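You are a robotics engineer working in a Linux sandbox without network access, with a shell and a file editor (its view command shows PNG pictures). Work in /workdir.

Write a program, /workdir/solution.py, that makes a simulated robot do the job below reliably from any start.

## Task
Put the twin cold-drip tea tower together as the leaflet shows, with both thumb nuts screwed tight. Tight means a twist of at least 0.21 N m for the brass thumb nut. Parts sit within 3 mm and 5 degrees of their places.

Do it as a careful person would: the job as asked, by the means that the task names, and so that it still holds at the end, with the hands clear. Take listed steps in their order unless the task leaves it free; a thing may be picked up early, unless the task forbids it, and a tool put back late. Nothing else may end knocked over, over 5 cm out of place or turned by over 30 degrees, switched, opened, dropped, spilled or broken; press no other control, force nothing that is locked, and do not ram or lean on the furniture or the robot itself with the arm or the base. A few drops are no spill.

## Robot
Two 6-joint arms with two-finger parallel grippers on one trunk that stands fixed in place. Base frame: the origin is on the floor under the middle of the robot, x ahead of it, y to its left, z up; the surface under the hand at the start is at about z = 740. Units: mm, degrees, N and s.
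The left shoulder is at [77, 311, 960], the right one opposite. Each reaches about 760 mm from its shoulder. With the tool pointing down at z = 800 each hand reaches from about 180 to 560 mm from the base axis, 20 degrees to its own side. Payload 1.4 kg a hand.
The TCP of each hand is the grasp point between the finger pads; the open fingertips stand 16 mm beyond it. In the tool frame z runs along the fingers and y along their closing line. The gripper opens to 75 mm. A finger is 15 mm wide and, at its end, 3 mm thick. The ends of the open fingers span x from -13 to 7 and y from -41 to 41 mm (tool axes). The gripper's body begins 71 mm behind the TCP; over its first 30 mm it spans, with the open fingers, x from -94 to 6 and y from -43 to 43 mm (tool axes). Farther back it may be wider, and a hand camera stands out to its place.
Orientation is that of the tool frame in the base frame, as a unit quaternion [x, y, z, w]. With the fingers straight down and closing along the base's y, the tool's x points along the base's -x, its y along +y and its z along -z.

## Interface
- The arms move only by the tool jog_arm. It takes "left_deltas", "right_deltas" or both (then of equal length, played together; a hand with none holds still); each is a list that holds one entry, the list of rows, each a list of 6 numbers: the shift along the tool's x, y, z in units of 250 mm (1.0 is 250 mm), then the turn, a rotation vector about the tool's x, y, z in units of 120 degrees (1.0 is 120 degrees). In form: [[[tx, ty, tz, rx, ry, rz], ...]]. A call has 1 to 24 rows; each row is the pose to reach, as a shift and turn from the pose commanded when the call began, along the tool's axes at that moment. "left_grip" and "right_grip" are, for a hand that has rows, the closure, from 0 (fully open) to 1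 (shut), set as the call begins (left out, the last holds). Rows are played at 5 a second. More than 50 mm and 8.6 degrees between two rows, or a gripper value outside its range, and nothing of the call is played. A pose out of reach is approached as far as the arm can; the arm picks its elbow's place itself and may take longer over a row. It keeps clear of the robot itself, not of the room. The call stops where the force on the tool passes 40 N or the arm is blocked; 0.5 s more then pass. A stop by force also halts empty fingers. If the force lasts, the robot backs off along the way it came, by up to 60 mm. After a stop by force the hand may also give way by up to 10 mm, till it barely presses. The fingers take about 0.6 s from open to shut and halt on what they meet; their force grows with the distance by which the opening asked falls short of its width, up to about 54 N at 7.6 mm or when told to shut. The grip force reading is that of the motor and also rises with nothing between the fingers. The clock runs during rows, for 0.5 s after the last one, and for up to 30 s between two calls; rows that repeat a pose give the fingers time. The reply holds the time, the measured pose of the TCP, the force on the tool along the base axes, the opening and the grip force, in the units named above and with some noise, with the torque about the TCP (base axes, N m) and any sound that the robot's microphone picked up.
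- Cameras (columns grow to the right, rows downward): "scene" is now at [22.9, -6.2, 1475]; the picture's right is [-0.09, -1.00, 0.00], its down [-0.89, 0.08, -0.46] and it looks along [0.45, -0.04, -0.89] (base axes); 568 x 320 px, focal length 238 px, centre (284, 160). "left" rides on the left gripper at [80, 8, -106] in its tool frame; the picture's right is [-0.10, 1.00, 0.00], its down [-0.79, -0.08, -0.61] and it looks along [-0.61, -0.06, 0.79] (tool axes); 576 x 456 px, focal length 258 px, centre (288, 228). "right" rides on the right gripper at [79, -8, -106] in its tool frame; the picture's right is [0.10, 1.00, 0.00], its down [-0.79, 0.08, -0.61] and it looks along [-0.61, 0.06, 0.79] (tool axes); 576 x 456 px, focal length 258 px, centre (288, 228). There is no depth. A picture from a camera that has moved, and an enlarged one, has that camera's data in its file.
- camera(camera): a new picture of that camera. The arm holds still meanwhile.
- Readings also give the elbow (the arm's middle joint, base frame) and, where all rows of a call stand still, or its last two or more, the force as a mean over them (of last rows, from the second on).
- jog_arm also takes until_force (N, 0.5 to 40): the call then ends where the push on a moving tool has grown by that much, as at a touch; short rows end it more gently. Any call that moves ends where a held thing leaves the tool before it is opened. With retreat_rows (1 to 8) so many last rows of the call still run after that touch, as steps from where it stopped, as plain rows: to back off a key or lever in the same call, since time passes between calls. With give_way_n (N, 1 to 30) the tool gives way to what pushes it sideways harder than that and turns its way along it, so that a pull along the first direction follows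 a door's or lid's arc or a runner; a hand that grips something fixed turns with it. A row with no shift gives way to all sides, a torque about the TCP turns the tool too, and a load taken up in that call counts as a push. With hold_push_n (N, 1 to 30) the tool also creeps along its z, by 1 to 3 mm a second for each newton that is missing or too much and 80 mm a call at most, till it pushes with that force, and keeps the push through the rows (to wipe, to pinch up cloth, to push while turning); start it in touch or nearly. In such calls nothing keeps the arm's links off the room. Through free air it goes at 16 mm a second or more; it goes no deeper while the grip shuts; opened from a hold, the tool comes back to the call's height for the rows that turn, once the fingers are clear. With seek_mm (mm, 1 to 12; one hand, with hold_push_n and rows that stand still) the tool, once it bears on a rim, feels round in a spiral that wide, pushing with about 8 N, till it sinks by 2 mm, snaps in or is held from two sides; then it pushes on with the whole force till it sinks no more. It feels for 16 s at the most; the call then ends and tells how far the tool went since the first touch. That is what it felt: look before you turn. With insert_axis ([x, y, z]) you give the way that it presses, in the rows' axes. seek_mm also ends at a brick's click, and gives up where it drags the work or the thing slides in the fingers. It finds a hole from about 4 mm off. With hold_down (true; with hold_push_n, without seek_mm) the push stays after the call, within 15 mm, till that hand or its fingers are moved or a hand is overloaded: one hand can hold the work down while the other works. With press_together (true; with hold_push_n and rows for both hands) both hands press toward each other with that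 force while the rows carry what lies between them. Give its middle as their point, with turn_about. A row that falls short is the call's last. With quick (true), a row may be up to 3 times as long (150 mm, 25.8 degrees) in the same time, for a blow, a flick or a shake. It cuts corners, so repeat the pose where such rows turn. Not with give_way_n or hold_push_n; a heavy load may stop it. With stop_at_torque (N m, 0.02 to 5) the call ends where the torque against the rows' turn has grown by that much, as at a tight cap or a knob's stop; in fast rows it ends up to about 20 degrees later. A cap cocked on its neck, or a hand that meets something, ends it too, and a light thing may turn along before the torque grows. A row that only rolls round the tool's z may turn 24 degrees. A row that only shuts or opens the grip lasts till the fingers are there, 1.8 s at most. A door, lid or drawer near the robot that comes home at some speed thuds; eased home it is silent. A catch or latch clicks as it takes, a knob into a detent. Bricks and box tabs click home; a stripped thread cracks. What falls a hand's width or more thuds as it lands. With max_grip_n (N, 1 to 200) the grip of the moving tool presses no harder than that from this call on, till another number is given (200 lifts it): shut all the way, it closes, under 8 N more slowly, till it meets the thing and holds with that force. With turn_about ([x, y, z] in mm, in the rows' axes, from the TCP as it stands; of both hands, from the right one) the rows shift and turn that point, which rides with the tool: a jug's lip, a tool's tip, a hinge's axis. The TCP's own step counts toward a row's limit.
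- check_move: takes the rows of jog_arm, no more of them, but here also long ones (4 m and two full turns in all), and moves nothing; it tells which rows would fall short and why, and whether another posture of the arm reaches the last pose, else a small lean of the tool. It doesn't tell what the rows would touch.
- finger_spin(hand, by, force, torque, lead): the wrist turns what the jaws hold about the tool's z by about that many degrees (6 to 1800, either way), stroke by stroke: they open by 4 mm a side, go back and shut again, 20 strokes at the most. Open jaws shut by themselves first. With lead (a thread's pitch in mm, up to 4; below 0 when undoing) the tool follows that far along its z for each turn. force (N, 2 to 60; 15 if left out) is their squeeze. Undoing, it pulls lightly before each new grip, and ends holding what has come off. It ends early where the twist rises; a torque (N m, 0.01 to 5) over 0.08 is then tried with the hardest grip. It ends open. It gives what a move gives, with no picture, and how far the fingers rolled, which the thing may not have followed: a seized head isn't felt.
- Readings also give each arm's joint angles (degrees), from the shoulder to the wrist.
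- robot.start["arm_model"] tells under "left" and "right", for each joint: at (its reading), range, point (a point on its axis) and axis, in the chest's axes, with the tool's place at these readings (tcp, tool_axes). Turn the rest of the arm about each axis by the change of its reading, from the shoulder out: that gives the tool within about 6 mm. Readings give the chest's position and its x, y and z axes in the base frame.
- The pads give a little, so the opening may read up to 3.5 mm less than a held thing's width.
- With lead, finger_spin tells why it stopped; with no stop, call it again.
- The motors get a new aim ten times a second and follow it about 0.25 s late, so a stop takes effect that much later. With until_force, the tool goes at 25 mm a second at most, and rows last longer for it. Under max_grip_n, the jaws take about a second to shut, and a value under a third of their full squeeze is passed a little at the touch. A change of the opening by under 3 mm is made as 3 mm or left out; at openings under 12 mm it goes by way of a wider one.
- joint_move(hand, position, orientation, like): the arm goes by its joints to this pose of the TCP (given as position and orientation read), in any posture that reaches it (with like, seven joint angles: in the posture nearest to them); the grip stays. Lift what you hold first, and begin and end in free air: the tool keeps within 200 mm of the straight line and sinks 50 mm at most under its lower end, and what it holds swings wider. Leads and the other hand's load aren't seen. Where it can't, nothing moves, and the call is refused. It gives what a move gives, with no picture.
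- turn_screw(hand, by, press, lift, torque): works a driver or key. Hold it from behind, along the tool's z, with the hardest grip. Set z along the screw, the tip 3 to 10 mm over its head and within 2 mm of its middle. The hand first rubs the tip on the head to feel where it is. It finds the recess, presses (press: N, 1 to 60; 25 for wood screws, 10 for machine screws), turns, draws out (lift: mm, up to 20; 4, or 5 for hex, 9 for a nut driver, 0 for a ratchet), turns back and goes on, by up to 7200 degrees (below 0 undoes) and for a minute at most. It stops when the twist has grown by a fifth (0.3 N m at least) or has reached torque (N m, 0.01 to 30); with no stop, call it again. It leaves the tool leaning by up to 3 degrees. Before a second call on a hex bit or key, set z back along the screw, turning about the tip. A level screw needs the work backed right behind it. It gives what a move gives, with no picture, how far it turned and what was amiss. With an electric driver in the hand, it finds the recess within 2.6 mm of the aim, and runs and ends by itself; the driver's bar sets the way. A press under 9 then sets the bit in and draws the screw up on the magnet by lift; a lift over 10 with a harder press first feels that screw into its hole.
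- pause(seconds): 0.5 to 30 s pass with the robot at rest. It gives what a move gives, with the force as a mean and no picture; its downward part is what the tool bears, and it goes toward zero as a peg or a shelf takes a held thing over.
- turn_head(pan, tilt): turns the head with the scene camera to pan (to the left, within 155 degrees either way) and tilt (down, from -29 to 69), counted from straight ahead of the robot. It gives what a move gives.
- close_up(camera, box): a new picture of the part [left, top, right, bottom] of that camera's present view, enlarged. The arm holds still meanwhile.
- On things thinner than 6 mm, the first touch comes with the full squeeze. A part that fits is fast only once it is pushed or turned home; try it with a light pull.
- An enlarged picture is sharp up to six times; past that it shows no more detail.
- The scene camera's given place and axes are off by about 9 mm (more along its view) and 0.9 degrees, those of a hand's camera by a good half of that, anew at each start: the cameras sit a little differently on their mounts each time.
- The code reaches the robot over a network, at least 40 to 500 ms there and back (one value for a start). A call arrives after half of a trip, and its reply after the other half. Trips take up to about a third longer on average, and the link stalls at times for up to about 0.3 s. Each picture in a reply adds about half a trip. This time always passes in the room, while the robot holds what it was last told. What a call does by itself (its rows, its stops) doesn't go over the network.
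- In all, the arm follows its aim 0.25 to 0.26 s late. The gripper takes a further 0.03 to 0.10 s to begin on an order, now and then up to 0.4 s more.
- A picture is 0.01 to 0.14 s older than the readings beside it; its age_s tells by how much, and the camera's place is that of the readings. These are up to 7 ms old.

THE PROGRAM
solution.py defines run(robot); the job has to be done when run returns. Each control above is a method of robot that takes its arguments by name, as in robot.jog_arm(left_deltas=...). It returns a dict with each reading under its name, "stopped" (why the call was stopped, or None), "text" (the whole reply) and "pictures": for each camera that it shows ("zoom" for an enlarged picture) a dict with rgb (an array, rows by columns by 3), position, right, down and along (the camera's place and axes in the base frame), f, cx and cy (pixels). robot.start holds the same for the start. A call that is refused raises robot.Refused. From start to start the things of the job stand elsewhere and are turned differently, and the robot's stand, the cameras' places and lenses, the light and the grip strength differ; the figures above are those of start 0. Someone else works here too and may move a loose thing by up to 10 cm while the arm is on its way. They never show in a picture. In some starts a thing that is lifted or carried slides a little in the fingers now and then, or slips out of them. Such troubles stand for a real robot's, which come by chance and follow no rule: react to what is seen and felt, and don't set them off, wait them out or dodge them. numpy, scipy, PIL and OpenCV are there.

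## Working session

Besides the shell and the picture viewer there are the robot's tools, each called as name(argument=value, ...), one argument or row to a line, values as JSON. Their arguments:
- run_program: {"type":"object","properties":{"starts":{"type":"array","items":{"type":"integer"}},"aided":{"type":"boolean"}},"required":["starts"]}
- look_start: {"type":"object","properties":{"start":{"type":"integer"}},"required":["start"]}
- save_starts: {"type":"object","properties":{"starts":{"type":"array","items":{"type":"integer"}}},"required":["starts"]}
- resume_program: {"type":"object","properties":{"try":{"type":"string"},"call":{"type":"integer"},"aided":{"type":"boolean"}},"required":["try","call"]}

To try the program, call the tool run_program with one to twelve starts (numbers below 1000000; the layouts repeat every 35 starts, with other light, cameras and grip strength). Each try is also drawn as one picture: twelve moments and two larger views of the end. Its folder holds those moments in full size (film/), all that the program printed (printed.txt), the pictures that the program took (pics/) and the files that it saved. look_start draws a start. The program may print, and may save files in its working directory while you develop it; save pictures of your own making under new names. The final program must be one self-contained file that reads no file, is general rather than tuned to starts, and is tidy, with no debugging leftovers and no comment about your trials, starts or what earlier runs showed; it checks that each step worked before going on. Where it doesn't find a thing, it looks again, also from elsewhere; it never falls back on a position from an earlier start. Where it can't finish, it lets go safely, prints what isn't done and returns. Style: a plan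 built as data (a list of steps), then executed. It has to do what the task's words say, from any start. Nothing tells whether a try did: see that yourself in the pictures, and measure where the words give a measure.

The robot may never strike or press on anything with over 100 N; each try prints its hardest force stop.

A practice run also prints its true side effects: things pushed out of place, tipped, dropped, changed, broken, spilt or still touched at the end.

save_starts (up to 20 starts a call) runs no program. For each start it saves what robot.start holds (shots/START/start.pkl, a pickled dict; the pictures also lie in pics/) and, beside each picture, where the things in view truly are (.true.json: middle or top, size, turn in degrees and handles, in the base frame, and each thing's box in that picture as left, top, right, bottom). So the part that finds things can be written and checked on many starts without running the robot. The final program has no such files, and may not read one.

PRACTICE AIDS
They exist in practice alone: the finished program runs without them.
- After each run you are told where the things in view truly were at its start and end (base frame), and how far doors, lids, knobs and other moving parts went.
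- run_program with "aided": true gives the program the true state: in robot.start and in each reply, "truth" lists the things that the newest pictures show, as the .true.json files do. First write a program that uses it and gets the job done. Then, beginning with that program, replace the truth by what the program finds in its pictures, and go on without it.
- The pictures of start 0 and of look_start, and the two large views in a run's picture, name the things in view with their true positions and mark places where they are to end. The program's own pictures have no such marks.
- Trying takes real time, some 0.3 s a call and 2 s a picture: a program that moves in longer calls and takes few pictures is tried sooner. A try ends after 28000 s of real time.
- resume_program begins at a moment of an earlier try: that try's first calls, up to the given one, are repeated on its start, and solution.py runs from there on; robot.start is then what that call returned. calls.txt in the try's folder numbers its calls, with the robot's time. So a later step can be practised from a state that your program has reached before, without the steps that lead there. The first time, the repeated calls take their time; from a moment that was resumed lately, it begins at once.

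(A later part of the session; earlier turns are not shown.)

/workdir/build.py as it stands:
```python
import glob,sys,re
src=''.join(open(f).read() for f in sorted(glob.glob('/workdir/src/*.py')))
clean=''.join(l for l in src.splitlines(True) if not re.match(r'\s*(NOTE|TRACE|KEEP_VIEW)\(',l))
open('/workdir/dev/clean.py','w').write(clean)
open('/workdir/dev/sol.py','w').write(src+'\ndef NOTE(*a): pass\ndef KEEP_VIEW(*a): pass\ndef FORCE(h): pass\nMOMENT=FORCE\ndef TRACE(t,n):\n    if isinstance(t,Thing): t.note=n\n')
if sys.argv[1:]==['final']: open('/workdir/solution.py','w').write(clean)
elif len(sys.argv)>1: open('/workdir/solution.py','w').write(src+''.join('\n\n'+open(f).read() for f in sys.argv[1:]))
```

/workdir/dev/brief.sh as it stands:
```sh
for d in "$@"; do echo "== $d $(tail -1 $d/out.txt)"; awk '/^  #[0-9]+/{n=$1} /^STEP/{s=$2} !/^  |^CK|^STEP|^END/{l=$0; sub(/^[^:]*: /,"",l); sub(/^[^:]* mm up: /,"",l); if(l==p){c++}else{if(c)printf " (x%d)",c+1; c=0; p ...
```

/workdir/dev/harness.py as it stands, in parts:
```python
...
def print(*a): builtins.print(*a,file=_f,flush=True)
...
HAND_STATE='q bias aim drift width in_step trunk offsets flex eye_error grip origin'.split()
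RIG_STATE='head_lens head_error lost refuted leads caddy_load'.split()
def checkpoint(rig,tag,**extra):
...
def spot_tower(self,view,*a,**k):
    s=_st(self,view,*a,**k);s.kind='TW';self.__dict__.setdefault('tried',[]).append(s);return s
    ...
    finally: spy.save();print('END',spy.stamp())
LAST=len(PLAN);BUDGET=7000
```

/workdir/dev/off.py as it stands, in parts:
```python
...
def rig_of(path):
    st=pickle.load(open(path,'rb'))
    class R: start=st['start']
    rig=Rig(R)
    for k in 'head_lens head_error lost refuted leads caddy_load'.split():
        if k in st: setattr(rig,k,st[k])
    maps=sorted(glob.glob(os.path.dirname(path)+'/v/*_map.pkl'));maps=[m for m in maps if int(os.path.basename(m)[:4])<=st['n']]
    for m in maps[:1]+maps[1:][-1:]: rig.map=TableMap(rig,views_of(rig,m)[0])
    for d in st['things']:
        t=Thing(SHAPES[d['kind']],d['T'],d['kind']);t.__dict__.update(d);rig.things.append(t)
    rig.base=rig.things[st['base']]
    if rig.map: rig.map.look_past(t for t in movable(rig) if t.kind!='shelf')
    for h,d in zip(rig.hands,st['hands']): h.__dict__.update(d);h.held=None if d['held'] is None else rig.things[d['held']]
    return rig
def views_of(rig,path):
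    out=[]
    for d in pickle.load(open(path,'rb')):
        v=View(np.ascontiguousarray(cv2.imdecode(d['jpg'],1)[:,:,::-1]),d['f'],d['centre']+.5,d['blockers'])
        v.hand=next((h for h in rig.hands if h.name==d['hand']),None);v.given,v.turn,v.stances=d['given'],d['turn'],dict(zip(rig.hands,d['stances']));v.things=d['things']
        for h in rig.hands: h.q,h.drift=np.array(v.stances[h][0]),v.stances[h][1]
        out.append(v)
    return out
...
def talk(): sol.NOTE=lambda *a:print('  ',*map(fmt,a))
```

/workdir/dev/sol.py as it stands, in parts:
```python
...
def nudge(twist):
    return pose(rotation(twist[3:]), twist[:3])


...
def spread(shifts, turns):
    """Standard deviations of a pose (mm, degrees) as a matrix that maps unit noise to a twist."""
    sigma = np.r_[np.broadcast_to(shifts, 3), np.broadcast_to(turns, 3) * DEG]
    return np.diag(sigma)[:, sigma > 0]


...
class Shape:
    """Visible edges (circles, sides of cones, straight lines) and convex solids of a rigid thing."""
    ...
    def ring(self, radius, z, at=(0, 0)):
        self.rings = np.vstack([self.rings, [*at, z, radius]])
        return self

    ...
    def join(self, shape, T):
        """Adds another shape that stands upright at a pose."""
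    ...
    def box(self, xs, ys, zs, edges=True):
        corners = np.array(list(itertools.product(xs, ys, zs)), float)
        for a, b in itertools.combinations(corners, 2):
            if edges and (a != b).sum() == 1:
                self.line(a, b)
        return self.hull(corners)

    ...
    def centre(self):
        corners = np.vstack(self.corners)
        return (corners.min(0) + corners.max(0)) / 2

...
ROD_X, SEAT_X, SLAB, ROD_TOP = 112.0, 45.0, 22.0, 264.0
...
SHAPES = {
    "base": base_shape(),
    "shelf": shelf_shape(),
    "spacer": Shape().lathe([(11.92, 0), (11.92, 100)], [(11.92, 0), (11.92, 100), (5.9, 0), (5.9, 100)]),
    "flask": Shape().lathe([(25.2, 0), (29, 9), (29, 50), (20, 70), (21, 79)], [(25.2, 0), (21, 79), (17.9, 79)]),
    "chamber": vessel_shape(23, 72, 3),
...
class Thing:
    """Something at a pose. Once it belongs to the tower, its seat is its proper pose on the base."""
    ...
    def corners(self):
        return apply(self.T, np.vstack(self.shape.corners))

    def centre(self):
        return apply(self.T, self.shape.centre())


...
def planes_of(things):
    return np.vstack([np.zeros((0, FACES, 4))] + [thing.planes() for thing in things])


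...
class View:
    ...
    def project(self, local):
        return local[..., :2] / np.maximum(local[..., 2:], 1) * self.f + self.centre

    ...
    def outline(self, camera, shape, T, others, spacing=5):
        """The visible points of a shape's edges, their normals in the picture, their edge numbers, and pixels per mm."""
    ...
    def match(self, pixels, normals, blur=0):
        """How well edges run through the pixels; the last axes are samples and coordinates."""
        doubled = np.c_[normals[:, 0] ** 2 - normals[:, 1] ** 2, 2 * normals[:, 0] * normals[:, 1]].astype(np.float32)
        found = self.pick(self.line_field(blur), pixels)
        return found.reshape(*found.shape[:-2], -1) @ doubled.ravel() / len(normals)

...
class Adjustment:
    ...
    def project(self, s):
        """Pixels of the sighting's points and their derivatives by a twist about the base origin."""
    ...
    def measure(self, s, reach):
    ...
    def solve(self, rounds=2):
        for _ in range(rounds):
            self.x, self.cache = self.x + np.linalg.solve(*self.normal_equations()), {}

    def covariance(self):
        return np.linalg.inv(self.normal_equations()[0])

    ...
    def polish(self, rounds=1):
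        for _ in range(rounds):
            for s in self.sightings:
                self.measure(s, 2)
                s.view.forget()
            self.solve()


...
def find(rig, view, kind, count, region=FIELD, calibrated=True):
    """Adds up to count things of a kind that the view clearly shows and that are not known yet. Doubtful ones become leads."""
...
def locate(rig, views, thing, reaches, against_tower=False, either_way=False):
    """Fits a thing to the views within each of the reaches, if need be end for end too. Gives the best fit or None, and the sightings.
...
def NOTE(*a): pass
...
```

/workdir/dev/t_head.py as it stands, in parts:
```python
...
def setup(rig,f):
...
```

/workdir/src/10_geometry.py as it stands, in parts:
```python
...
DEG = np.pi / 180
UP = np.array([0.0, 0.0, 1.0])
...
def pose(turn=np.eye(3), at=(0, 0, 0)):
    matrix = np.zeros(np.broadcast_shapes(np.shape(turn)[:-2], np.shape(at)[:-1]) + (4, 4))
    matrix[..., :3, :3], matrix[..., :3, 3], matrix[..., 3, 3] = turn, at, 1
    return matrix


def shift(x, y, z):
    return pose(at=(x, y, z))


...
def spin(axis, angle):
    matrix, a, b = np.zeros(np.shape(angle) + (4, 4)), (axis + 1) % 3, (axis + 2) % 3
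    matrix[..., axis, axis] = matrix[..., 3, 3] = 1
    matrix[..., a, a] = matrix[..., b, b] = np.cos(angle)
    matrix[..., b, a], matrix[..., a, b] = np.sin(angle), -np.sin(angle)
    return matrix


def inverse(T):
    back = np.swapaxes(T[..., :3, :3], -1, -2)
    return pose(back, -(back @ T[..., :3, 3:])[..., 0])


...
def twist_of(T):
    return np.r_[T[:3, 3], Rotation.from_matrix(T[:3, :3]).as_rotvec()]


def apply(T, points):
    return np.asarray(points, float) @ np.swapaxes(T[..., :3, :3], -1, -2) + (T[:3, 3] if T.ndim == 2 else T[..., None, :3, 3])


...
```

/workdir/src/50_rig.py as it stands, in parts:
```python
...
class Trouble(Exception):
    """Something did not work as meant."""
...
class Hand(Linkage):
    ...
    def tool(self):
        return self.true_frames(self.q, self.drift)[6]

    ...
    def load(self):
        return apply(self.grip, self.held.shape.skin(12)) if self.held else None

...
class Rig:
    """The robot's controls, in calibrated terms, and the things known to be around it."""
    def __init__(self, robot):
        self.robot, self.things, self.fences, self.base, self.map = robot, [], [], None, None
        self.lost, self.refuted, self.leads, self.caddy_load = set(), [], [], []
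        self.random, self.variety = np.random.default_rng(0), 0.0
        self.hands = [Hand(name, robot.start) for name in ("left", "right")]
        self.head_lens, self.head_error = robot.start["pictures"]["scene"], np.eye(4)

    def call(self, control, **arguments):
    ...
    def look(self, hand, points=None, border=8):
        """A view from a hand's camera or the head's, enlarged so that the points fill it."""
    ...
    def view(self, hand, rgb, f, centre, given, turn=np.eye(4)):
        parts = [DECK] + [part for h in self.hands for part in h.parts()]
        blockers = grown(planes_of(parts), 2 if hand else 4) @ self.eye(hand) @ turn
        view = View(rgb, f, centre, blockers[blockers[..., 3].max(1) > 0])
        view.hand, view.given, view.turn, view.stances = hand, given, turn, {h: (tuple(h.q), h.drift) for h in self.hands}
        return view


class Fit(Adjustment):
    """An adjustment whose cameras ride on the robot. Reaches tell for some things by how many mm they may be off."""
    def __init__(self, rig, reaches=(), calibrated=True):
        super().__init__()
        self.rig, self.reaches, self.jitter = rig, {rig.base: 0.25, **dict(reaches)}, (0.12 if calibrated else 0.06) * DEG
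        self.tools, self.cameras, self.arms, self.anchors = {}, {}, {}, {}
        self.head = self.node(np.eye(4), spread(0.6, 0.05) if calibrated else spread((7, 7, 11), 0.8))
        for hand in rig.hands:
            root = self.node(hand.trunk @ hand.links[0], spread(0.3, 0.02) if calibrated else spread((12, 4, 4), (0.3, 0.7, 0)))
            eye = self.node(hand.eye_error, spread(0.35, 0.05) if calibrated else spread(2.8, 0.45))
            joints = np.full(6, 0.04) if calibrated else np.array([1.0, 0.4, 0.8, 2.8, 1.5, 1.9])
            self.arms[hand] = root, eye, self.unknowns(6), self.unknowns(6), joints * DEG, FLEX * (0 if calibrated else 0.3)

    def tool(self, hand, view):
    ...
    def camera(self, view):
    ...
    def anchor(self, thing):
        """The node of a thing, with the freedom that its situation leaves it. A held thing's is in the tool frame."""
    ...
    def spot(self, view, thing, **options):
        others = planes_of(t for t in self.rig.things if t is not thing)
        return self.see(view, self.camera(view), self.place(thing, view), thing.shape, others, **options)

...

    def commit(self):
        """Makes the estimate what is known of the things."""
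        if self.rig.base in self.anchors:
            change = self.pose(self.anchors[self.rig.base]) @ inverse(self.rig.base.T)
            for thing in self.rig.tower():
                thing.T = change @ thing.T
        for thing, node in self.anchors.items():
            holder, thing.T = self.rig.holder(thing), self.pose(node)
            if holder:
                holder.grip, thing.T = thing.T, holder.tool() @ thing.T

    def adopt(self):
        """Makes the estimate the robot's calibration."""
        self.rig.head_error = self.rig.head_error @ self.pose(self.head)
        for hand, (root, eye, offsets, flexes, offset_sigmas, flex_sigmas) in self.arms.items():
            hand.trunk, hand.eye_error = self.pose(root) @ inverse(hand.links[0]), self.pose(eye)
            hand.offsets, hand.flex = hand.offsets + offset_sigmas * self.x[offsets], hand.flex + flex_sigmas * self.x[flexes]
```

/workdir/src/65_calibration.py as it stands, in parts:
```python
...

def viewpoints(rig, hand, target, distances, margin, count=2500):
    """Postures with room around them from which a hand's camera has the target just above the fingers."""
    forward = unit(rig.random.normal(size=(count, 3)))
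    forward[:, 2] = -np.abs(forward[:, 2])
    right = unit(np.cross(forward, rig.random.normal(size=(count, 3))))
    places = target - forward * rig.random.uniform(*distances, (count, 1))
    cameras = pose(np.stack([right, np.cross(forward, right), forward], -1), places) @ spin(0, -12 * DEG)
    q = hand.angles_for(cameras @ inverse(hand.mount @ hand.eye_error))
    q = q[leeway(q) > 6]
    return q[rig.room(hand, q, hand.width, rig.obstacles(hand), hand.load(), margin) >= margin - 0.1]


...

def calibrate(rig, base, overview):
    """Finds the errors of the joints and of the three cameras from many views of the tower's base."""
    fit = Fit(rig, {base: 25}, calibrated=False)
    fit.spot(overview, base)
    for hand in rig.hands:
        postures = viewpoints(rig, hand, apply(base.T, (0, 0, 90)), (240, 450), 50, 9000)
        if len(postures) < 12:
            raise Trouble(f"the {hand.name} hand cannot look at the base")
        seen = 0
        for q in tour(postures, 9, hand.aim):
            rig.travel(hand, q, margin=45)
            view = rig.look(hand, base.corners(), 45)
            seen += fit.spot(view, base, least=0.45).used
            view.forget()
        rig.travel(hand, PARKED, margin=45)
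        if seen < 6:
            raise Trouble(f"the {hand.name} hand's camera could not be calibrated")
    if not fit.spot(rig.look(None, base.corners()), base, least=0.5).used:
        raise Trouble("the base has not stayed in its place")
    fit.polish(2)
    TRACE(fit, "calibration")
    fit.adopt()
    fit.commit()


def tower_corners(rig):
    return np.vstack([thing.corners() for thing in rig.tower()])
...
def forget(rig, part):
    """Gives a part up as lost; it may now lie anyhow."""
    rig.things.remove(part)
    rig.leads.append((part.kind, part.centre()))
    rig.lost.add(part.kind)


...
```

View /tmp/a.png

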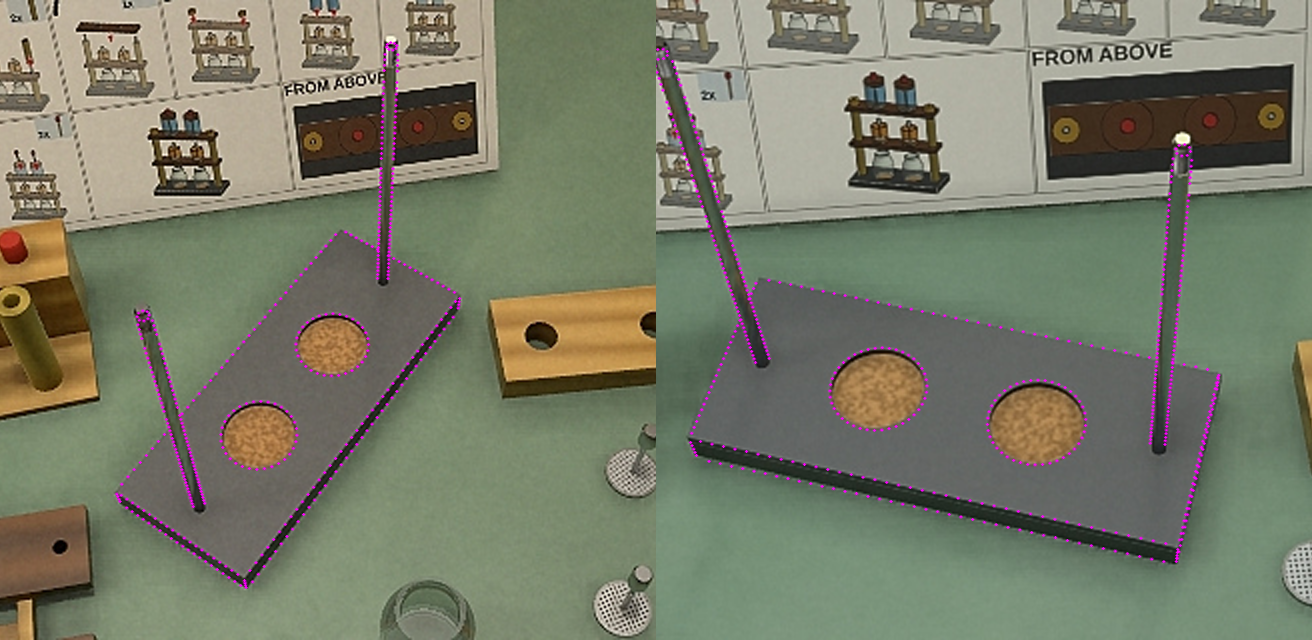

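```bash
cd /workdir; cp -r src old/src_f; cat src/10_geometry.py | sed -n 15,108p; python3 - <<'E'
import sys;sys.path[:0]=['dev'];from ed import sub
sub('65_calibration.py','''def calibrate(rig, base, overview):
    """Finds the errors of the joints and of the three cameras from many views of the tower's base."""
    fit = Fit(rig, {base: 25}, calibrated=False)
    fit.spot(overview, base)
''','''def sight_rod_tips(fit, view, base):
    """Swings the head's camera about the base till the rods' tips fit; the slab tells poorly how steeply it is seen."""
    eye, T = fit.pose(fit.camera(view)), fit.pose(fit.anchor(base))
    pivot = shift(*apply(inverse(eye) @ T, SLAB * UP))
    swings = pivot @ spin(0, np.linspace(-1.5, 1.5, 61) * DEG) @ inverse(pivot)
    points, normals, _, _ = view.outline(eye, ROD_TIPS, T, planes_of([]), 1)
    scores = view.match(view.project(apply(inverse(eye @ swings) @ T, points)), normals)
    NOTE("tips", np.linspace(-1.5, 1.5, 61)[scores.argmax()], scores[::3])
    fit.place_head(fit.pose(fit.head) @ swings[scores.argmax()])


def calibrate(rig, base, overview):
    """Finds the errors of the joints and of the three cameras from many views of the tower's base."""
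    fit = Fit(rig, {base: 25}, calibrated=False)
    rough = fit.spot(overview, base)
''','''    if not fit.spot(rig.look(None, base.corners()), base, least=0.5).used:
        raise Trouble("the base has not stayed in its place")
    fit.polish(2)
''','''    view = rig.look(None, base.corners())
    if not fit.spot(view, base, least=0.5).used:
        raise Trouble("the base has not stayed in its place")
    fit.sightings = [sighting for sighting in fit.sightings if sighting is not rough]
    sight_rod_tips(fit, view, base)
    fit.polish(3)
''','''

def viewpoints''','''
ROD_TIPS = Shape().join(Shape(), np.eye(4))


def viewpoints''')
sub('65_calibration.py','''ROD_TIPS = Shape().join(Shape(), np.eye(4))
''','''ROD_TIPS = Shape().ring(3, ROD_TOP, (-ROD_X, 0)).ring(3, ROD_TOP, (ROD_X, 0)).box((-1, 1), (-1, 1), (0, 1), False)
''')
sub('50_rig.py','''    def commit(self):''','''    def place_head(self, error):
        self.x[self.head.columns], self.cache = np.linalg.solve(self.head.basis, twist_of(error)), {}

    def commit(self):''')
E
grep -n "ROD_TIPS =" -B3 -A3 src/65_calibration.py
cat > dev/t_cal.py <<'E'
import sys;sys.path[:0]=['dev']
from off import *
talk()
for d in sys.argv[1:]:
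    ck=sorted(glob.glob(d+'/ck_*.pkl'))[0];old=rig_of(ck);st=pickle.load(open(ck,'rb'))
    class R: start=st['start']
    rig=Rig(R);rig.head_lens=st['head_lens']
    V=views_of(rig,glob.glob(d+'/v/*_calibration.pkl')[-1])
    base=Thing(SHAPES['base'],old.base.T,'base');rig.things=[Thing(SHAPES[k],T,k) for k,T,a in V[0].things if k=='leaflet']+[base]
    fit=Fit(rig,{base:25},calibrated=False);rough=fit.spot(V[0],base)
    for v in V[1:]: fit.spot(v,base,least=.45);v.forget()
    fit.sightings=[s for s in fit.sightings if s is not rough]
    sight_rod_tips(fit,V[-1],base);fit.polish(3)
    new=inverse(fit.pose(fit.anchor(base)))@fit.pose(fit.camera(V[-1]));was=inverse(old.base.T)@old.eye(None)
    print(d[-3:],twist_of(inverse(was)@new)/[1,1,1,DEG,DEG,DEG],fit.sightings[-1].quality.round(2),flush=True)
E
python3 build.py; cat dev/par.sh; time bash dev/par.sh dev/t_cal.py runs/033_* runs/030_*
```

```text
import numpy as np
from scipy.sparse.csgraph import dijkstra
from scipy.spatial import ConvexHull
from scipy.spatial.transform import Rotation

# ---------------------------------------------------------------------------- poses

DEG = np.pi / 180
UP = np.array([0.0, 0.0, 1.0])
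TABLE = 740.0


def pose(turn=np.eye(3), at=(0, 0, 0)):
    matrix = np.zeros(np.broadcast_shapes(np.shape(turn)[:-2], np.shape(at)[:-1]) + (4, 4))
    matrix[..., :3, :3], matrix[..., :3, 3], matrix[..., 3, 3] = turn, at, 1
    return matrix


def shift(x, y, z):
    return pose(at=(x, y, z))


def rotation(vector):
    return cv2.Rodrigues(np.asarray(vector, float))[0]


def spin(axis, angle):
    matrix, a, b = np.zeros(np.shape(angle) + (4, 4)), (axis + 1) % 3, (axis + 2) % 3
    matrix[..., axis, axis] = matrix[..., 3, 3] = 1
    matrix[..., a, a] = matrix[..., b, b] = np.cos(angle)
    matrix[..., b, a], matrix[..., a, b] = np.sin(angle), -np.sin(angle)
    return matrix


def inverse(T):
    back = np.swapaxes(T[..., :3, :3], -1, -2)
    return pose(back, -(back @ T[..., :3, 3:])[..., 0])


def nudge(twist):
    return pose(rotation(twist[3:]), twist[:3])


def twist_of(T):
    return np.r_[T[:3, 3], Rotation.from_matrix(T[:3, :3]).as_rotvec()]


def apply(T, points):
    return np.asarray(points, float) @ np.swapaxes(T[..., :3, :3], -1, -2) + (T[:3, 3] if T.ndim == 2 else T[..., None, :3, 3])


def moved(T, offset):
    return pose(T[..., :3, :3], T[..., :3, 3] + offset)


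def blend(A, B, share):
    turn = twist_of(inverse(A) @ B)[3:] * share
    return pose(A[:3, :3] @ rotation(turn), A[:3, 3] + (B[:3, 3] - A[:3, 3]) * share)


def unit(v):
    return v / np.maximum(np.linalg.norm(v, axis=-1, keepdims=True), 1e-9)


def angle_between(a, b):
    return np.arccos(np.clip(unit(a) @ unit(b), -1, 1))


def turn_onto(a, b):
    """The shortest rotation that takes direction a to direction b."""
    return rotation(unit(np.cross(a, b)) * angle_between(a, b))


def heading(T):
    return np.arctan2(T[1, 0], T[0, 0])


def skew(v):
    return np.array([[0, -v[2], v[1]], [v[2], 0, -v[0]], [-v[1], v[0], 0]])


def distinct(points, gap, count):
    """Indices of up to count points, early ones first, that keep a gap between them."""
    free, kept = np.ones(len(points), bool), []
    while free.any() and len(kept) < count:
        kept.append(free.argmax())
        free &= np.linalg.norm(points - points[kept[-1]], axis=1) > gap
    return kept


def spread(shifts, turns):
    """Standard deviations of a pose (mm, degrees) as a matrix that maps unit noise to a twist."""
    sigma = np.r_[np.broadcast_to(shifts, 3), np.broadcast_to(turns, 3) * DEG]
    return np.diag(sigma)[:, sigma > 0]
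4-
5-UNSURVEYED = Thing(Shape().box(*FIELD, (TABLE, TABLE + 100)), np.eye(4))
6-
7:ROD_TIPS = Shape().ring(3, ROD_TOP, (-ROD_X, 0)).ring(3, ROD_TOP, (ROD_X, 0)).box((-1, 1), (-1, 1), (0, 1), False)
8-
9-
10-def viewpoints(rig, hand, target, distances, margin, count=2500):
# par.sh script args... : runs the script on the args in two processes
export OPENBLAS_NUM_THREADS=1; s=$1; shift; printf '%s\n' "$@" | xargs -P2 -n1 python3 $s 2>&1
   tips 0.05 [0.04 0.01 0.04 0.02 0.18 0.14 0.17 0.11 0.1 0.07 0.13 0.15 0.11 0.06 0.12 0.2 0.08 0.06 0.1 0.1 0.03]
175 [ 0.45  3.54  1.35  0.23 -0.04  0.05] 0.88
   tips -0.05 [-0.02 -0.1 -0.09 -0.09 -0.14 0.06 0.17 0.57 0.76 0.81 0.77 0.71 0.58 0.41 0.18 0.08 -0.08 -0.11 -0.06 -0.01 0.01]
176 [-1.11 -0.46 -1.04 -0.04  0.09  0.06] 0.76
   tips 0.10 [-0.1 -0.03 -0.04 0.04 0.11 0.09 0.29 0.49 0.58 0.69 0.72 0.75 0.6 0.34 -0.01 -0.08 -0.1 -0.11 -0.07 0 0.06]
179 [ 6.25  6.51  5.85  0.47 -0.47 -0.36] 0.78
   tips 0.15 [-0.02 0.08 0.1 0.08 0.28 0.2 0.31 0.27 0.21 0.37 0.55 0.67 0.55 0.37 0.22 0.16 0.02 -0.05 -0.06 -0.01 -0.01]
177 [ 2.9   6.46  4.38  0.43 -0.25 -0.17] 0.84
   tips 0.20 [-0.04 -0.1 -0.16 -0.15 -0.15 -0.11 -0.06 0.17 0.44 0.64 0.75 0.75 0.64 0.43 0.02 -0.27 -0.21 -0.13 -0 0 0.17]
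180 [ 0.04 -0.23  0.06 -0.02 -0.01 -0.  ] 0.82
   tips 0.20 [-0.08 0.11 0.15 0.35 0.39 0.33 0.28 0.19 0.4 0.55 0.65 0.63 0.65 0.18 0.04 -0.03 0.08 0.02 0.02 0.06 0.04]
181 [-0.13 -0.06 -0.43 -0.    0.01  0.02] 0.88
   tips 0.15 [0.06 0.05 -0.02 -0.03 -0.08 -0.34 -0.13 0.22 0.38 0.6 0.74 0.86 0.8 0.55 0.33 0.17 -0.01 -0.06 -0.2 -0.2 -0.17]
188 [-0.07  0.16 -0.07  0.01  0.   -0.  ] 0.9
   tips 0.00 [-0.13 -0.03 0.02 -0.02 -0.08 0.01 0.08 0.19 0.41 0.74 0.82 0.74 0.56 0.22 -0.04 -0.14 -0.08 -0.03 0.04 0.11 0.12]
190 [-0.13 -0.26 -0.05 -0.02  0.01  0.  ] 0.79
   tips 0.15 [-0.04 -0.04 0.1 0.08 -0.05 -0.02 0.02 0.09 0.21 0.45 0.59 0.63 0.46 0.35 0.15 -0.14 -0.2 -0.12 -0.01 0.02 0.04]
191 [-0.08 -0.24 -0.05 -0.02  0.01  0.  ] 0.82
   tips -0.10 [0.07 0.18 0.05 0.01 0 0.04 0.22 0.53 0.68 0.73 0.73 0.67 0.61 0.33 0.05 -0.05 -0.17 -0.19 -0.03 -0.01 0.08]
203 [ 6.   13.56  8.04  0.93 -0.45 -0.2 ] 0.8
   tips 0.10 [0.36 0.4 0.13 -0.03 -0.11 -0.26 -0.07 0.02 0.26 0.43 0.5 0.49 0.48 0.43 0.19 0.11 0.02 0 0.05 -0.02 0.06]
208 [ 0.43  1.35  2.02  0.07 -0.03 -0.01] 0.84
   tips 0.10 [0.12 0.1 0.13 0.15 0.19 0.16 0.2 0.19 0.29 0.34 0.42 0.43 0.38 0.21 -0.08 -0.13 -0.07 0.03 0.09 0.09 0.11]
207 [-0.33 -0.23  0.08 -0.02  0.02  0.  ] 0.79
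   tips 0.05 [0.02 0.09 0.05 0.16 -0.11 0.03 0.07 0.35 0.53 0.59 0.75 0.71 0.61 0.19 -0.06 0.13 0.02 -0.02 -0.03 0.07 0.02]
141 [ 0.28 -0.36  0.19 -0.02 -0.02 -0.03] 0.79
   tips 0.05 [-0.17 0.04 0.04 0.03 0.01 0.06 0.06 0.17 0.42 0.64 0.93 0.87 0.75 0.41 0.12 -0.11 -0.17 -0.14 -0.07 -0 0.06]
143 [-0.06 -0.11  0.01 -0.01  0.    0.  ] 0.85
   tips 0.00 [0.01 -0.05 -0.07 -0.05 -0.16 -0.22 -0.02 0.3 0.55 0.75 0.96 0.83 0.77 0.54 0.05 -0.07 -0.17 -0.09 -0.02 0.08 0.09]
145 [-0.42 -0.61 -0.08 -0.05  0.03  0.06] 0.79
   tips 0.10 [0.18 0.1 0.08 -0.14 -0.4 -0.45 -0.5 -0.14 0.37 0.58 0.74 0.78 0.64 0.54 0.26 0.15 0.04 0.01 -0.15 -0.19 -0.19]
153 [ 0.1  -0.18 -0.24 -0.01 -0.01  0.  ] 0.89
   tips 0.05 [-0.1 0.05 -0 0.03 -0.13 -0.09 0.11 0.27 0.34 0.61 0.77 0.78 0.61 0.29 0.05 -0.24 -0.22 -0.19 -0.11 -0.01 0.06]
161 [-0.23 -0.34  0.06 -0.03  0.02  0.03] 0.82
   tips 1.25 [-0.14 0.12 0.26 0.27 0.18 0.12 0.17 0.16 0.21 0.2 0.26 0.24 0.18 -0.08 -0.37 -0.19 0.09 0.34 0.48 0.46 0.27]
163 [ 0.05 -0.11 -0.17 -0.01 -0.   -0.01] 0.77
   tips 0.00 [0.06 0.01 -0.1 -0.08 -0.14 -0.08 0.16 0.47 0.54 0.65 0.75 0.72 0.71 0.4 0.18 -0.16 -0.1 -0.18 -0.17 -0.04 0.03]
164 [-0.13 -0.13  0.08 -0.01  0.01  0.03] 0.79
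   tips 0.15 [0.13 -0.1 -0.11 -0.05 0.03 0.01 0.08 0.31 0.43 0.51 0.7 0.74 0.64 0.33 0.11 -0.06 -0.1 -0.02 0.06 0.11 0.13]
166 [-0.12  0.21  0.16  0.01  0.01  0.01] 0.81
   tips 0.00 [-0.14 -0.09 0.02 0.04 0.11 0.13 0.08 0.32 0.5 0.59 0.69 0.61 0.5 0.37 0.02 0.06 0.05 0.04 0.08 0.15 0.09]
167 [ 0.02 -0.47 -0.62 -0.02  0.   -0.01] 0.83
   tips -0.05 [0.12 0.12 -0.08 -0.16 -0.1 -0.09 0.04 0.25 0.58 0.75 0.75 0.72 0.59 0.41 0.17 -0.01 -0.08 -0.12 -0.16 -0.09 -0.04]
168 [-0.89 -0.4  -0.72 -0.04  0.05  0.1 ] 0.79
   tips -0.05 [0.35 0.38 0.18 0.2 0.04 -0.1 -0.16 0.11 0.23 0.4 0.34 0.21 0.13 -0.04 -0.14 0.07 0.04 0.1 0.09 0.25 0.27]
169 [-0.01  0.02 -0.52  0.01 -0.01  0.  ] 0.85
   tips 0.80 [0.1 -0.01 0.2 0.23 0.46 0.41 0.38 0.35 0.27 0.22 -0.05 -0.07 -0.09 0.23 0.55 0.62 0.66 0.58 0.42 0.15 0.02]
173 [-0.17 -0.07 -0.05 -0.    0.01  0.01] 0.85
real	0m41.479s
user	1m19.864s
sys	0m2.253s
```

```bash
cd /workdir; python3 - <<'E'
import sys,re;sys.path[:0]=['dev'];from ed import sub
s=open('src/65_calibration.py').read()
a=s.index('def sight_rod_tips');b=s.index('def calibrate')
s=s[:a]+'''def refit_head(fit, sighting):
    """Fits the head's view of the base anew from several elevations and keeps the best; the flat slab allows more than one."""
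    pivot = shift(*apply(inverse(fit.pose(sighting.camera)) @ fit.pose(sighting.node), SLAB * UP))
    before, error, outcomes = fit.x, fit.pose(fit.head), []
    for swing in pivot @ spin(0, np.linspace(-1.2, 1.2, 7) * DEG) @ inverse(pivot):
        fit.x, fit.cache = before.copy(), {}
        fit.x[fit.head.columns] = np.linalg.solve(fit.head.basis, twist_of(error @ swing))
        for _ in range(5):
            fit.measure(sighting, 2)
            fit.solve(1)
        outcomes.append((sighting.quality, fit.x))
        NOTE("head", sighting.quality * 100, twist_of(inverse(error) @ fit.pose(fit.head))[3] / DEG)
    fit.x, fit.cache = max(outcomes, key=lambda outcome: outcome[0])[1], {}


'''+s[b:]
s=re.sub(r'\nROD_TIPS = .*\n','',s)
open('src/65_calibration.py','w').write(s)
sub('65_calibration.py','''    view = rig.look(None, base.corners())
    if not fit.spot(view, base, least=0.5).used:
        raise Trouble("the base has not stayed in its place")
    fit.sightings = [sighting for sighting in fit.sightings if sighting is not rough]
    sight_rod_tips(fit, view, base)
    fit.polish(3)
''','''    sharp = fit.spot(rig.look(None, base.corners()), base, least=0.5)
    if not sharp.used:
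        raise Trouble("the base has not stayed in its place")
    fit.sightings = [sighting for sighting in fit.sightings if sighting is not rough]
    refit_head(fit, sharp)
    fit.polish(2)
''')
sub('50_rig.py','''    def place_head(self, error):
        self.x[self.head.columns], self.cache = np.linalg.solve(self.head.basis, twist_of(error)), {}

''','')
E
sed -n 1,10p src/65_calibration.py
cat > dev/t_cal.py <<'E'
import sys;sys.path[:0]=['dev']
from off import *
N=[];sol.NOTE=lambda *a:N.append(a)
for d in sys.argv[1:]:
    ck=sorted(glob.glob(d+'/ck_*.pkl'))[0];old=rig_of(ck);st=pickle.load(open(ck,'rb'))
    class R: start=st['start']
    rig=Rig(R);rig.head_lens=st['head_lens']
    V=views_of(rig,glob.glob(d+'/v/*_calibration.pkl')[-1])
    find(rig,V[0],'leaflet',1,calibrated=False);base=find(rig,V[0],'base',1,calibrated=False)[0];base.T=base.T@spin(2,np.pi*(base.T[0,0]>0))
    fit=Fit(rig,{base:25},calibrated=False);rough=fit.spot(V[0],base)
    for v in V[1:]: s=fit.spot(v,base,least=.45);v.forget()
    was=inverse(old.base.T)@old.eye(None);rel=lambda:twist_of(inverse(was)@inverse(fit.pose(fit.anchor(base)))@fit.pose(fit.camera(V[-1])))/[1,1,1,DEG,DEG,DEG]
    a=rel();fit.sightings=[s for s in fit.sightings if s is not rough];N.clear()
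    refit_head(fit,s);fit.polish(2)
    print(d[-3:],a[3].round(2),rel(),' '.join('%.1f@%.2f'%n[1:] for n in N),flush=True)
E
python3 build.py; time bash dev/par.sh dev/t_cal.py runs/033_* runs/030_*
```

```text
# ---------------------------------------------------------------------------- taking stock

UNSURVEYED = Thing(Shape().box(*FIELD, (TABLE, TABLE + 100)), np.eye(4))


def viewpoints(rig, hand, target, distances, margin, count=2500):
    """Postures with room around them from which a hand's camera has the target just above the fingers."""
    forward = unit(rig.random.normal(size=(count, 3)))
176 -0.02 [-0.23 -0.35 -0.26 -0.02  0.02 -0.  ] 74.5@-0.58 75.5@-0.07 75.3@-0.06 76.0@-0.02 76.0@-0.00 76.0@0.01 67.4@0.94
175 0.85 [ 1.3   6.75  1.81  0.45 -0.1   0.07] 87.6@-0.56 87.9@-0.40 87.8@-0.01 87.8@-0.01 87.8@-0.01 87.8@-0.01 87.8@-0.01
177 0.45 [ 2.87  6.46  4.35  0.43 -0.24 -0.16] 82.7@-0.39 83.6@-0.31 83.7@-0.29 84.2@-0.01 84.2@-0.01 84.2@-0.01 83.2@0.02
179 0.43 [ 2.77  1.63  2.31  0.12 -0.19 -0.24] 78.1@-0.76 78.6@-0.33 77.7@-0.11 77.5@-0.00 77.5@-0.00 77.4@-0.00 67.1@1.09
181 -0.01 [-0.12 -0.11 -0.44 -0.01  0.01  0.02] 87.1@-0.58 88.3@-0.27 88.3@-0.14 88.4@-0.00 88.2@0.01 88.1@0.04 83.9@0.51
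180 0.0 [ 0.07 -0.27  0.08 -0.03 -0.01 -0.01] 69.6@-1.22 77.6@-0.33 80.2@-0.09 81.7@-0.03 81.6@-0.02 80.0@0.00 69.6@1.21
190 1.24 [  82.23 -717.61  427.91   -1.23  -92.3  -154.53] 74.8@-0.66 76.3@-0.47 76.7@-0.25 78.9@-0.03 78.9@-0.02 77.3@0.07 73.5@0.57
188 0.0 [-0.07  0.15 -0.06  0.01  0.   -0.  ] 85.5@-0.69 87.0@-0.26 89.6@0.01 89.6@0.01 89.6@0.02 89.6@0.02 84.1@0.47
203 0.41 [ 0.41  6.79  2.39  0.45 -0.04  0.08] 76.9@-0.65 78.1@-0.31 79.0@-0.10 78.0@0.01 78.0@0.43 77.9@0.44 77.4@0.47
191 0.0 [-0.07 -0.23 -0.05 -0.02  0.    0.  ] 76.8@-0.56 79.4@-0.36 80.0@-0.11 81.7@-0.02 81.6@-0.02 80.1@0.07 73.4@0.51
207 0.01 [-0.38 -0.28  0.1  -0.02  0.03  0.01] 73.9@-0.75 77.6@-0.27 79.1@-0.04 79.4@-0.03 79.3@-0.02 79.2@-0.02 75.3@0.68
208 -0.01 [ 0.39  1.04  1.42  0.05 -0.03 -0.01] 83.4@-0.89 83.5@-0.77 83.8@-0.08 84.0@0.05 83.6@0.08 83.6@0.08 82.4@0.27
141 0.0 [ 0.23 -0.33  0.16 -0.02 -0.02 -0.02] 74.0@-0.68 77.2@-0.34 78.7@-0.02 78.7@-0.02 78.7@-0.01 77.1@0.17 75.2@0.57
143 0.01 [-0.06 -0.11  0.01 -0.01  0.    0.  ] 61.5@-1.16 79.3@-0.24 84.9@-0.02 85.1@-0.01 85.1@-0.01 81.7@0.06 64.0@0.65
145 -0.02 [-0.28 -0.6  -0.06 -0.05  0.02  0.04] 72.8@-0.87 76.7@-0.23 78.2@-0.06 79.1@-0.04 79.3@-0.03 79.2@-0.02 68.6@1.00
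153 0.0 [ 0.05 -0.17 -0.14 -0.01 -0.   -0.  ] 85.8@-0.91 86.5@-0.37 89.1@-0.01 89.1@-0.01 89.1@-0.01 89.1@-0.00 86.6@0.20
161 -0.58 [-0.17 -0.35  0.06 -0.03  0.01  0.02] 72.0@-0.54 75.8@-0.28 77.0@-0.15 78.0@0.18 79.7@0.27 80.8@0.49 82.3@0.56
163 -0.0 [ 0.04 -0.13 -0.15 -0.01 -0.   -0.01] 76.6@-0.85 76.3@-0.24 76.5@-0.14 77.0@-0.01 76.9@-0.01 76.9@-0.00 76.2@0.03
164 -0.29 [ 0.08  0.08  0.02  0.   -0.01 -0.  ] 74.2@-0.42 74.6@-0.33 77.1@-0.02 77.7@0.09 79.3@0.29 79.5@0.32 78.8@0.36
166 0.0 [-0.03  0.24  0.16  0.01  0.    0.  ] 76.4@-0.54 79.5@-0.20 80.9@-0.03 81.5@0.00 81.5@0.02 81.3@0.03 75.1@0.70
167 -0.0 [ 0.04 -0.46 -0.6  -0.02  0.   -0.01] 77.8@-0.60 83.1@-0.05 83.7@-0.03 83.4@-0.02 83.3@-0.02 83.0@-0.00 80.9@0.28
168 0.01 [-0.43 -0.23 -0.31 -0.02  0.02  0.05] 78.0@-0.59 79.4@-0.24 79.1@-0.05 79.4@-0.03 79.4@-0.02 79.1@0.02 73.1@0.97
169 -0.0 [-0.01  0.02 -0.52  0.01 -0.01  0.  ] 82.7@-0.65 84.2@-0.22 84.6@0.01 84.6@0.01 84.6@0.01 83.2@0.35 81.5@0.95
173 -0.93 [-0.2  -0.   -0.01  0.    0.02  0.01] 83.0@-0.43 83.2@-0.43 84.2@-0.03 84.2@-0.01 84.2@0.48 84.7@0.91 84.8@0.93
real	1m6.670s
user	2m8.595s
sys	0m2.448s
```

```bash
cd /workdir; python3 - <<'E'
import sys,re;sys.path[:0]=['dev'];from ed import sub
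sub('50_rig.py','''        self.head_lens, self.head_error = robot.start["pictures"]["scene"], np.eye(4)
''','''        self.head_lens, self.head_error, self.head_swing = robot.start["pictures"]["scene"], np.eye(4), np.zeros(6)
''','''spread(0.6, 0.05) if calibrated else spread((7, 7, 11), 0.8))''','''np.c_[spread(0.6, 0.05), rig.head_swing] if calibrated else spread((7, 7, 11), 0.8))''',
'''    def adopt(self):''','''    def trim_head(self):
        """Takes over what the estimate tells of the head's swing about the base, and leaves that much less doubt of it."""
        rig, k = self.rig, self.head.columns[-1]
        rig.head_error = rig.head_error @ nudge(rig.head_swing * self.x[k])
        rig.head_swing = rig.head_swing * max(self.covariance()[k, k] ** 0.25, 0.06 * DEG / np.linalg.norm(rig.head_swing[3:]))

    def adopt(self):''')
sub('65_calibration.py','''    fit.adopt()
    fit.commit()
''','''    fit.adopt()
    fit.commit()
    rig.head_swing = twist_of(swings_about(inverse(rig.eye(None)) @ base.T, 0.35 * DEG))
''','''def refit_head(fit, sighting):''','''def swings_about(base, angles):
    """The steps that raise or lower a camera about the base, whose pose is given in the camera's frame."""
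    pivot = shift(*apply(base, SLAB * UP))
    return pivot @ spin(0, angles) @ inverse(pivot)


def refit_head(fit, sighting):''','''    pivot = shift(*apply(inverse(fit.pose(sighting.camera)) @ fit.pose(sighting.node), SLAB * UP))
''','','''pivot @ spin(0, np.linspace(-1.2, 1.2, 7) * DEG) @ inverse(pivot):''','''swings_about(inverse(fit.pose(sighting.camera)) @ fit.pose(sighting.node), np.linspace(-1.2, 1.2, 7) * DEG):''')
sub('80_skills.py','''    fit.commit()
    return hand.tool() @ inverse(fit.pose(fit.tool(hand, views[0])))''','''    fit.commit()
    fit.trim_head()
    NOTE("head", float(twist_of(rig.head_error)[3] / DEG), float(rig.head_swing[3] / DEG))
    return hand.tool() @ inverse(fit.pose(fit.tool(hand, views[0])))''')
E
sed -i "s/RIG_STATE='head_lens head_error /RIG_STATE='head_lens head_error head_swing /; s/BUDGET=7000/BUDGET=4500/" dev/harness.py; sed -i "s/for k in 'head_lens head_error /for k in 'head_lens head_error head_swing /" dev/off.py
cat > dev/t_head3.py <<'E'
import sys;sys.path[:0]=['dev']
from t_head import *
for d in sys.argv[1:]:
    cks=sorted(glob.glob(d+'/ck_*.pkl'));rig=rig_of(cks[0]);L=open(d+'/out.txt').read();log=pickle.load(open(d+'/log.pkl','rb'))
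    rig.head_swing=twist_of(swings_about(inverse(rig.eye(None))@rig.base.T,.35*DEG));e0=rig.head_error;out=[];last=None
    steps=[(int(n),int(k)+1) for k,n in re.findall(r'CK done (\d+) \[#(\d+)',L)];cnt={}
    base=None;bases={}
    for n,e in enumerate(log):
        for t in e[2].get('truth') or []:
            if 'base' in t['name']: base=t
        bases[n]=base
    for f in sorted(glob.glob(d+'/v/*_sight.pkl')):
        n=int(f.split('/')[-1][:4]);k=max(k for m,k in steps if m<n);cnt[k]=cnt.get(k,0)+1
        if k>13: break
        if cnt[k]>4 or k in(7,8,9,10): continue
        views,hand,held=setup(rig,f)
        if len(views)<2: continue
        fit,_=locate(rig,views,held,(2,));fit=fit or Fit(rig);[fit.spot_tower(v,least=.4) for v in views];fit.polish();fit.commit();fit.trim_head()
        if k!=last: out.append('s%d:%.2f'%(k,twist_of(inverse(e0)@rig.head_error)[3]/DEG))
        last=k
        if held.kind=='shelf' and cnt[k]==2:
            B=rig.base.T;est=held.centre()-B[:3,3]*(1,1,0)
            tr=[t for j in (n,n-1) for t in log[j][2].get('truth') or [] if 'shelf' in t['name'] and np.linalg.norm(np.array(t['centre'])-held.centre())<25]
            if tr: out.append(str((est-(np.array(tr[0]['centre'])-np.array(bases[n]['centre'])*(1,1,0))).round(1)))
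    print(d[-3:],*out,flush=True)
E
python3 build.py; time bash dev/par.sh dev/t_head3.py runs/033_* runs/030_start16[368]
```

```text
175 s2:0.53 s3:0.50 s4:0.47 s5:0.45 s6:0.43 [1.7 0.5 0.4] s11:0.40 s12:0.41 s13:0.35 [ 0.5  0.4 -0.1]
176 s2:0.20 s3:0.01 s4:-0.04 s5:-0.07 s6:-0.09 [-0.7  0.9  0.8] s11:0.00 s12:0.05 s13:0.00 [ 0.2 -0.2  0.1]
177 s2:0.61 s3:0.66 s4:0.39 s5:0.17 s6:0.08 [ 1.3 -0.5  2.3] s11:0.11 s12:0.26
179 s2:0.52 s3:0.48 s4:0.25 s5:0.11 s6:0.06 [0.3 0.5 1.2] s11:0.07 s12:0.16
180 s2:0.03 s3:0.09 s4:0.11 s5:-0.05 s6:-0.02 [-0.3  0.1  0.8] s11:0.04 s12:0.04 s13:0.05 [-0.2  0.2  0.8]
181 s2:0.08 s3:-0.01 s4:-0.19 s5:-0.20 s6:-0.08 [0.7 0.2 0.2] s11:-0.05 s12:-0.08 s13:-0.07 [ 0.4 -0.4  0. ]
190 s2:-0.04 s3:0.00 s4:-0.02 s5:-0.20 s6:-0.18 [-0.  -0.2  0.6] s11:-0.05 s12:-0.03 s13:0.01 [0.4 0.2 1.9]
188 s2:0.15 s3:0.04 s4:-0.00 s5:-0.03 s6:-0.07 [ 0.4 -0.1  0.3] s11:-0.02 s12:0.00 s13:-0.03 [ 0.5 -0.9 -0.2]
203 s2:0.59 s3:0.92 s4:0.81 s5:0.56 s6:0.45 [ 0.9 -1.   1.1]
191 s2:0.04 s3:0.11 s4:0.01 s5:-0.08 s6:-0.05 [-1.5 -0.4  1.3] s11:-0.00 s12:0.01 s13:0.05 [ 0.2 -0.5 -0.8]
207 s2:0.10 s3:-0.02 s4:-0.11 s5:-0.06 s6:-0.01 [0.8 0.1 0.4] s11:0.03 s12:0.01 s13:0.03 [ 1.3 -0.3  2.2]
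208 s2:0.19 s3:0.20 s4:-0.01 s5:0.01 s6:-0.01 [ 0.5 -0.6  0.5] s11:-0.08 s12:-0.05 s13:-0.03 [ 0.1 -0.8  1.3]
163 s2:0.16 s3:0.19 s4:0.02 s5:-0.02 s6:-0.05 [ 1.2 -0.1  1.3] s11:-0.12 s12:-0.09 s13:-0.10 [-0.3  0.4  1.6]
166 s2:0.04 s3:0.07 s4:0.16 s5:0.16 s6:0.11 [0.7 0.3 1.6] s11:0.07 s12:0.07 s13:0.06 [ 1.  -0.5  0.7]
168 s2:0.29 s3:0.08 s4:-0.10 s5:-0.14 s6:-0.05 [ 0.7 -0.1 -0.6]
real	1m17.631s
user	2m28.133s
sys	0m3.311s
```

```bash
cd /workdir; python3 - <<'E'
import sys,re;sys.path[:0]=['dev'];from ed import sub
sub('80_skills.py','''    fit.trim_head()
''','''    if part.kind == "spacer":
        fit.trim_head()
''')
E
sed -i "s/fit.commit();fit.trim_head()/fit.commit();held.kind=='spacer' and fit.trim_head()/; s/k in(7,8,9,10)/k in(4,5,7,8,9,10)/; s/cnt\[k\]>4/cnt[k]>6/" dev/t_head3.py; python3 build.py; time bash dev/par.sh dev/t_head3.py runs/033_* runs/030_start16[368]
```

```text
176 s2:0.20 s3:0.03 s6:-0.01 [-0.8  0.9  0.9] s11:0.11 s12:0.11 s13:0.02 [ 0.2 -0.2  0.1]
175 s2:0.53 s3:0.37 s6:0.39 [1.7 0.4 0.4] s11:0.41 s12:0.42 s13:0.36 [ 0.3  0.5 -0. ]
177 s2:0.61 s3:0.64 s6:0.55 [ 0.8 -0.5  2.4] s11:0.58 s12:0.54
179 s2:0.52 s3:0.48 s6:0.28 [0.2 0.6 1.2] s11:0.32 s12:0.37
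180 s2:0.03 s3:0.09 s6:0.17 [-0.4  0.2  0.8] s11:0.16 s12:0.08 s13:0.07 [-0.2  0.2  0.8]
181 s2:0.08 s3:-0.04 s6:-0.21 [0.8 0.2 0.2] s11:-0.13 s12:-0.12 s13:-0.14 [ 0.5 -0.4  0. ]
188 s2:0.15 s3:0.01 s6:-0.07 [ 0.3 -0.1  0.3] s11:0.04 s12:0.00 s13:-0.05 [ 0.5 -1.  -0.2]
190 s2:-0.04 s3:0.05 s6:0.09 [-0.2 -0.3  0.6] s11:0.09 s12:0.01 s13:0.04 [0.4 0.2 1.9]
203 s2:0.59 s3:0.90 s6:0.84 [ 0.7 -1.   1.1]
191 s2:0.04 s3:0.10 s6:0.02 [-1.5 -0.4  1.3] s11:0.05 s12:0.01 s13:0.03 [ 0.3 -0.3 -0.6]
207 s2:0.10 s3:0.01 s6:-0.04 [0.7 0.4 0.4] s11:-0.02 s12:-0.02 s13:-0.02 [ 1.3 -0.3  2.2]
208 s2:0.19 s3:0.20 s6:0.14 [ 0.5 -0.6  0.5] s11:0.01 s12:-0.00 s13:0.00 [ 0.1 -0.8  1.3]
163 s2:0.16 s3:0.09 s6:-0.02 [ 1.2 -0.1  1.3] s11:0.02 s12:-0.04 s13:-0.09 [-0.2  0.4  1.6]
166 s2:0.04 s3:0.06 s6:0.16 [0.7 0.3 1.6] s11:0.14 s12:0.09 s13:0.06 [ 1.  -0.6  0.8]
168 s2:0.29 s3:0.10 s6:-0.09 [ 0.7 -0.2 -0.6]
real	1m7.570s
user	2m10.312s
sys	0m2.397s
```

```bash
cd /workdir; ls -t dev/*.py | head -16 | tr '\n' ' '; bash dev/brief.sh runs/033_start177 runs/033_start179 runs/033_start188 | cut -c1-150; grep -h "TEXT" runs/033_start177/out.txt runs/033_start179/out.txt runs/033_start188/out.txt | cut -c1-250 | sed 's/TEXT [0-9]*//' | sort | uniq -c | sort -rn | head -8
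```

```text
dev/sol.py dev/clean.py dev/t_head3.py dev/off.py dev/harness.py dev/t_cal.py dev/t_head2.py dev/t_head.py dev/t_gauge.py dev/t_sh.py dev/t_calls.py dev/t_lift2.py dev/t_lift.py dev/t_peg.py dev/t_short2.py dev/t_short.py == runs/033_start177 END [#625 t1370 real2173 cpu517 294MB]
  s10 #391 the fingers missed the filter
  s13 #518 the left arm fell short (x12)
  s13 #621 GAVE UP
== runs/033_start179 END [#937 t1713 real2538 cpu286 307MB]
  s4 #379 the flask does not enter
  s9 #632 the filter is not where it was
  s13 #800 the left arm fell short (x12)
  s13 #933 GAVE UP
== runs/033_start188 END [#1194 t2410 real3662 cpu457 242MB]
  s13 #508 the left arm fell short (x11)
  s23 #1191 FINISHED
      1     ['stopped in row 8 (right hand): the torque grew by the amount asked; the commanded pose is now the measured one']
      1     ['stopped in row 15 (right hand): the torque grew by the amount asked; the commanded pose is now the measured one']
      1     ['stopped in row 13 (right hand): the torque grew by the amount asked; the commanded pose is now the measured one']
      1     ['stopped in row 11 (right hand): the torque grew by the amount asked; the commanded pose is now the measured one']
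```

```bash
cd /workdir; python3 - <<'E'
import re,glob,collections,numpy as np
S=collections.defaultdict(list)
for d in glob.glob('runs/03[03]_*'):
    kind=None
    for l in open(d+'/out.txt'):
        if l.startswith('STEP'): kind=l.split(': ')[1].split()[0]
        m=re.match(r'  #(\d+) at grasp \[(.*)\]',l)
        if m: v=np.array(m.group(2).split(),float);S[kind].append((round(float(np.linalg.norm(v[:3])),1),d[-3:],m.group(1)))
for k,v in S.items():
    v.sort();print(k,len(v),np.percentile([a[0] for a in v],[50,90]).round(1),v[-5:])
E
```

```text
table 4 [1.7 2.2] [(1.6, '141', '70'), (1.6, '176', '69'), (1.8, '207', '70'), (2.4, '190', '71')]
spacer 86 [1.3 2.4] [(2.8, '190', '454'), (2.8, '190', '91'), (3.0, '203', '74'), (3.1, '177', '459'), (3.5, '203', '119')]
flask 54 [1.4 2.1] [(2.5, '203', '205'), (2.6, '173', '144'), (2.9, '163', '216'), (3.1, '181', '200'), (3.4, '166', '149')]
shelf 69 [1.4 2.4] [(2.7, '203', '628'), (2.8, '143', '272'), (2.8, '203', '858'), (2.9, '208', '216'), (4.2, '169', '481')]
chamber 47 [1.4 2.4] [(2.5, '180', '340'), (2.6, '179', '600'), (3.2, '175', '379'), (4.0, '164', '330'), (4.1, '143', '361')]
filter 39 [1.6 2.5] [(2.5, '207', '424'), (2.6, '161', '365'), (2.7, '208', '366'), (2.8, '177', '356'), (3.6, '143', '422')]
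nut 32 [1.4 3.4] [(3.2, '190', '546'), (3.4, '181', '587'), (3.4, '191', '546'), (3.9, '169', '565'), (4.3, '176', '621')]
tank 32 [1.4 2.4] [(2.3, '166', '847'), (2.4, '163', '839'), (2.9, '161', '733'), (3.1, '208', '770'), (3.8, '208', '734')]
lid 34 [1.5 2.4] [(2.2, '180', '859'), (2.5, '208', '834'), (2.7, '169', '796'), (3.3, '191', '815'), (3.5, '190', '861')]
needle 31 [1.8 4.3] [(4.3, '191', '930'), (4.3, '208', '902'), (6.3, '190', '944'), (6.8, '166', '996'), (9.1, '181', '913')]
```

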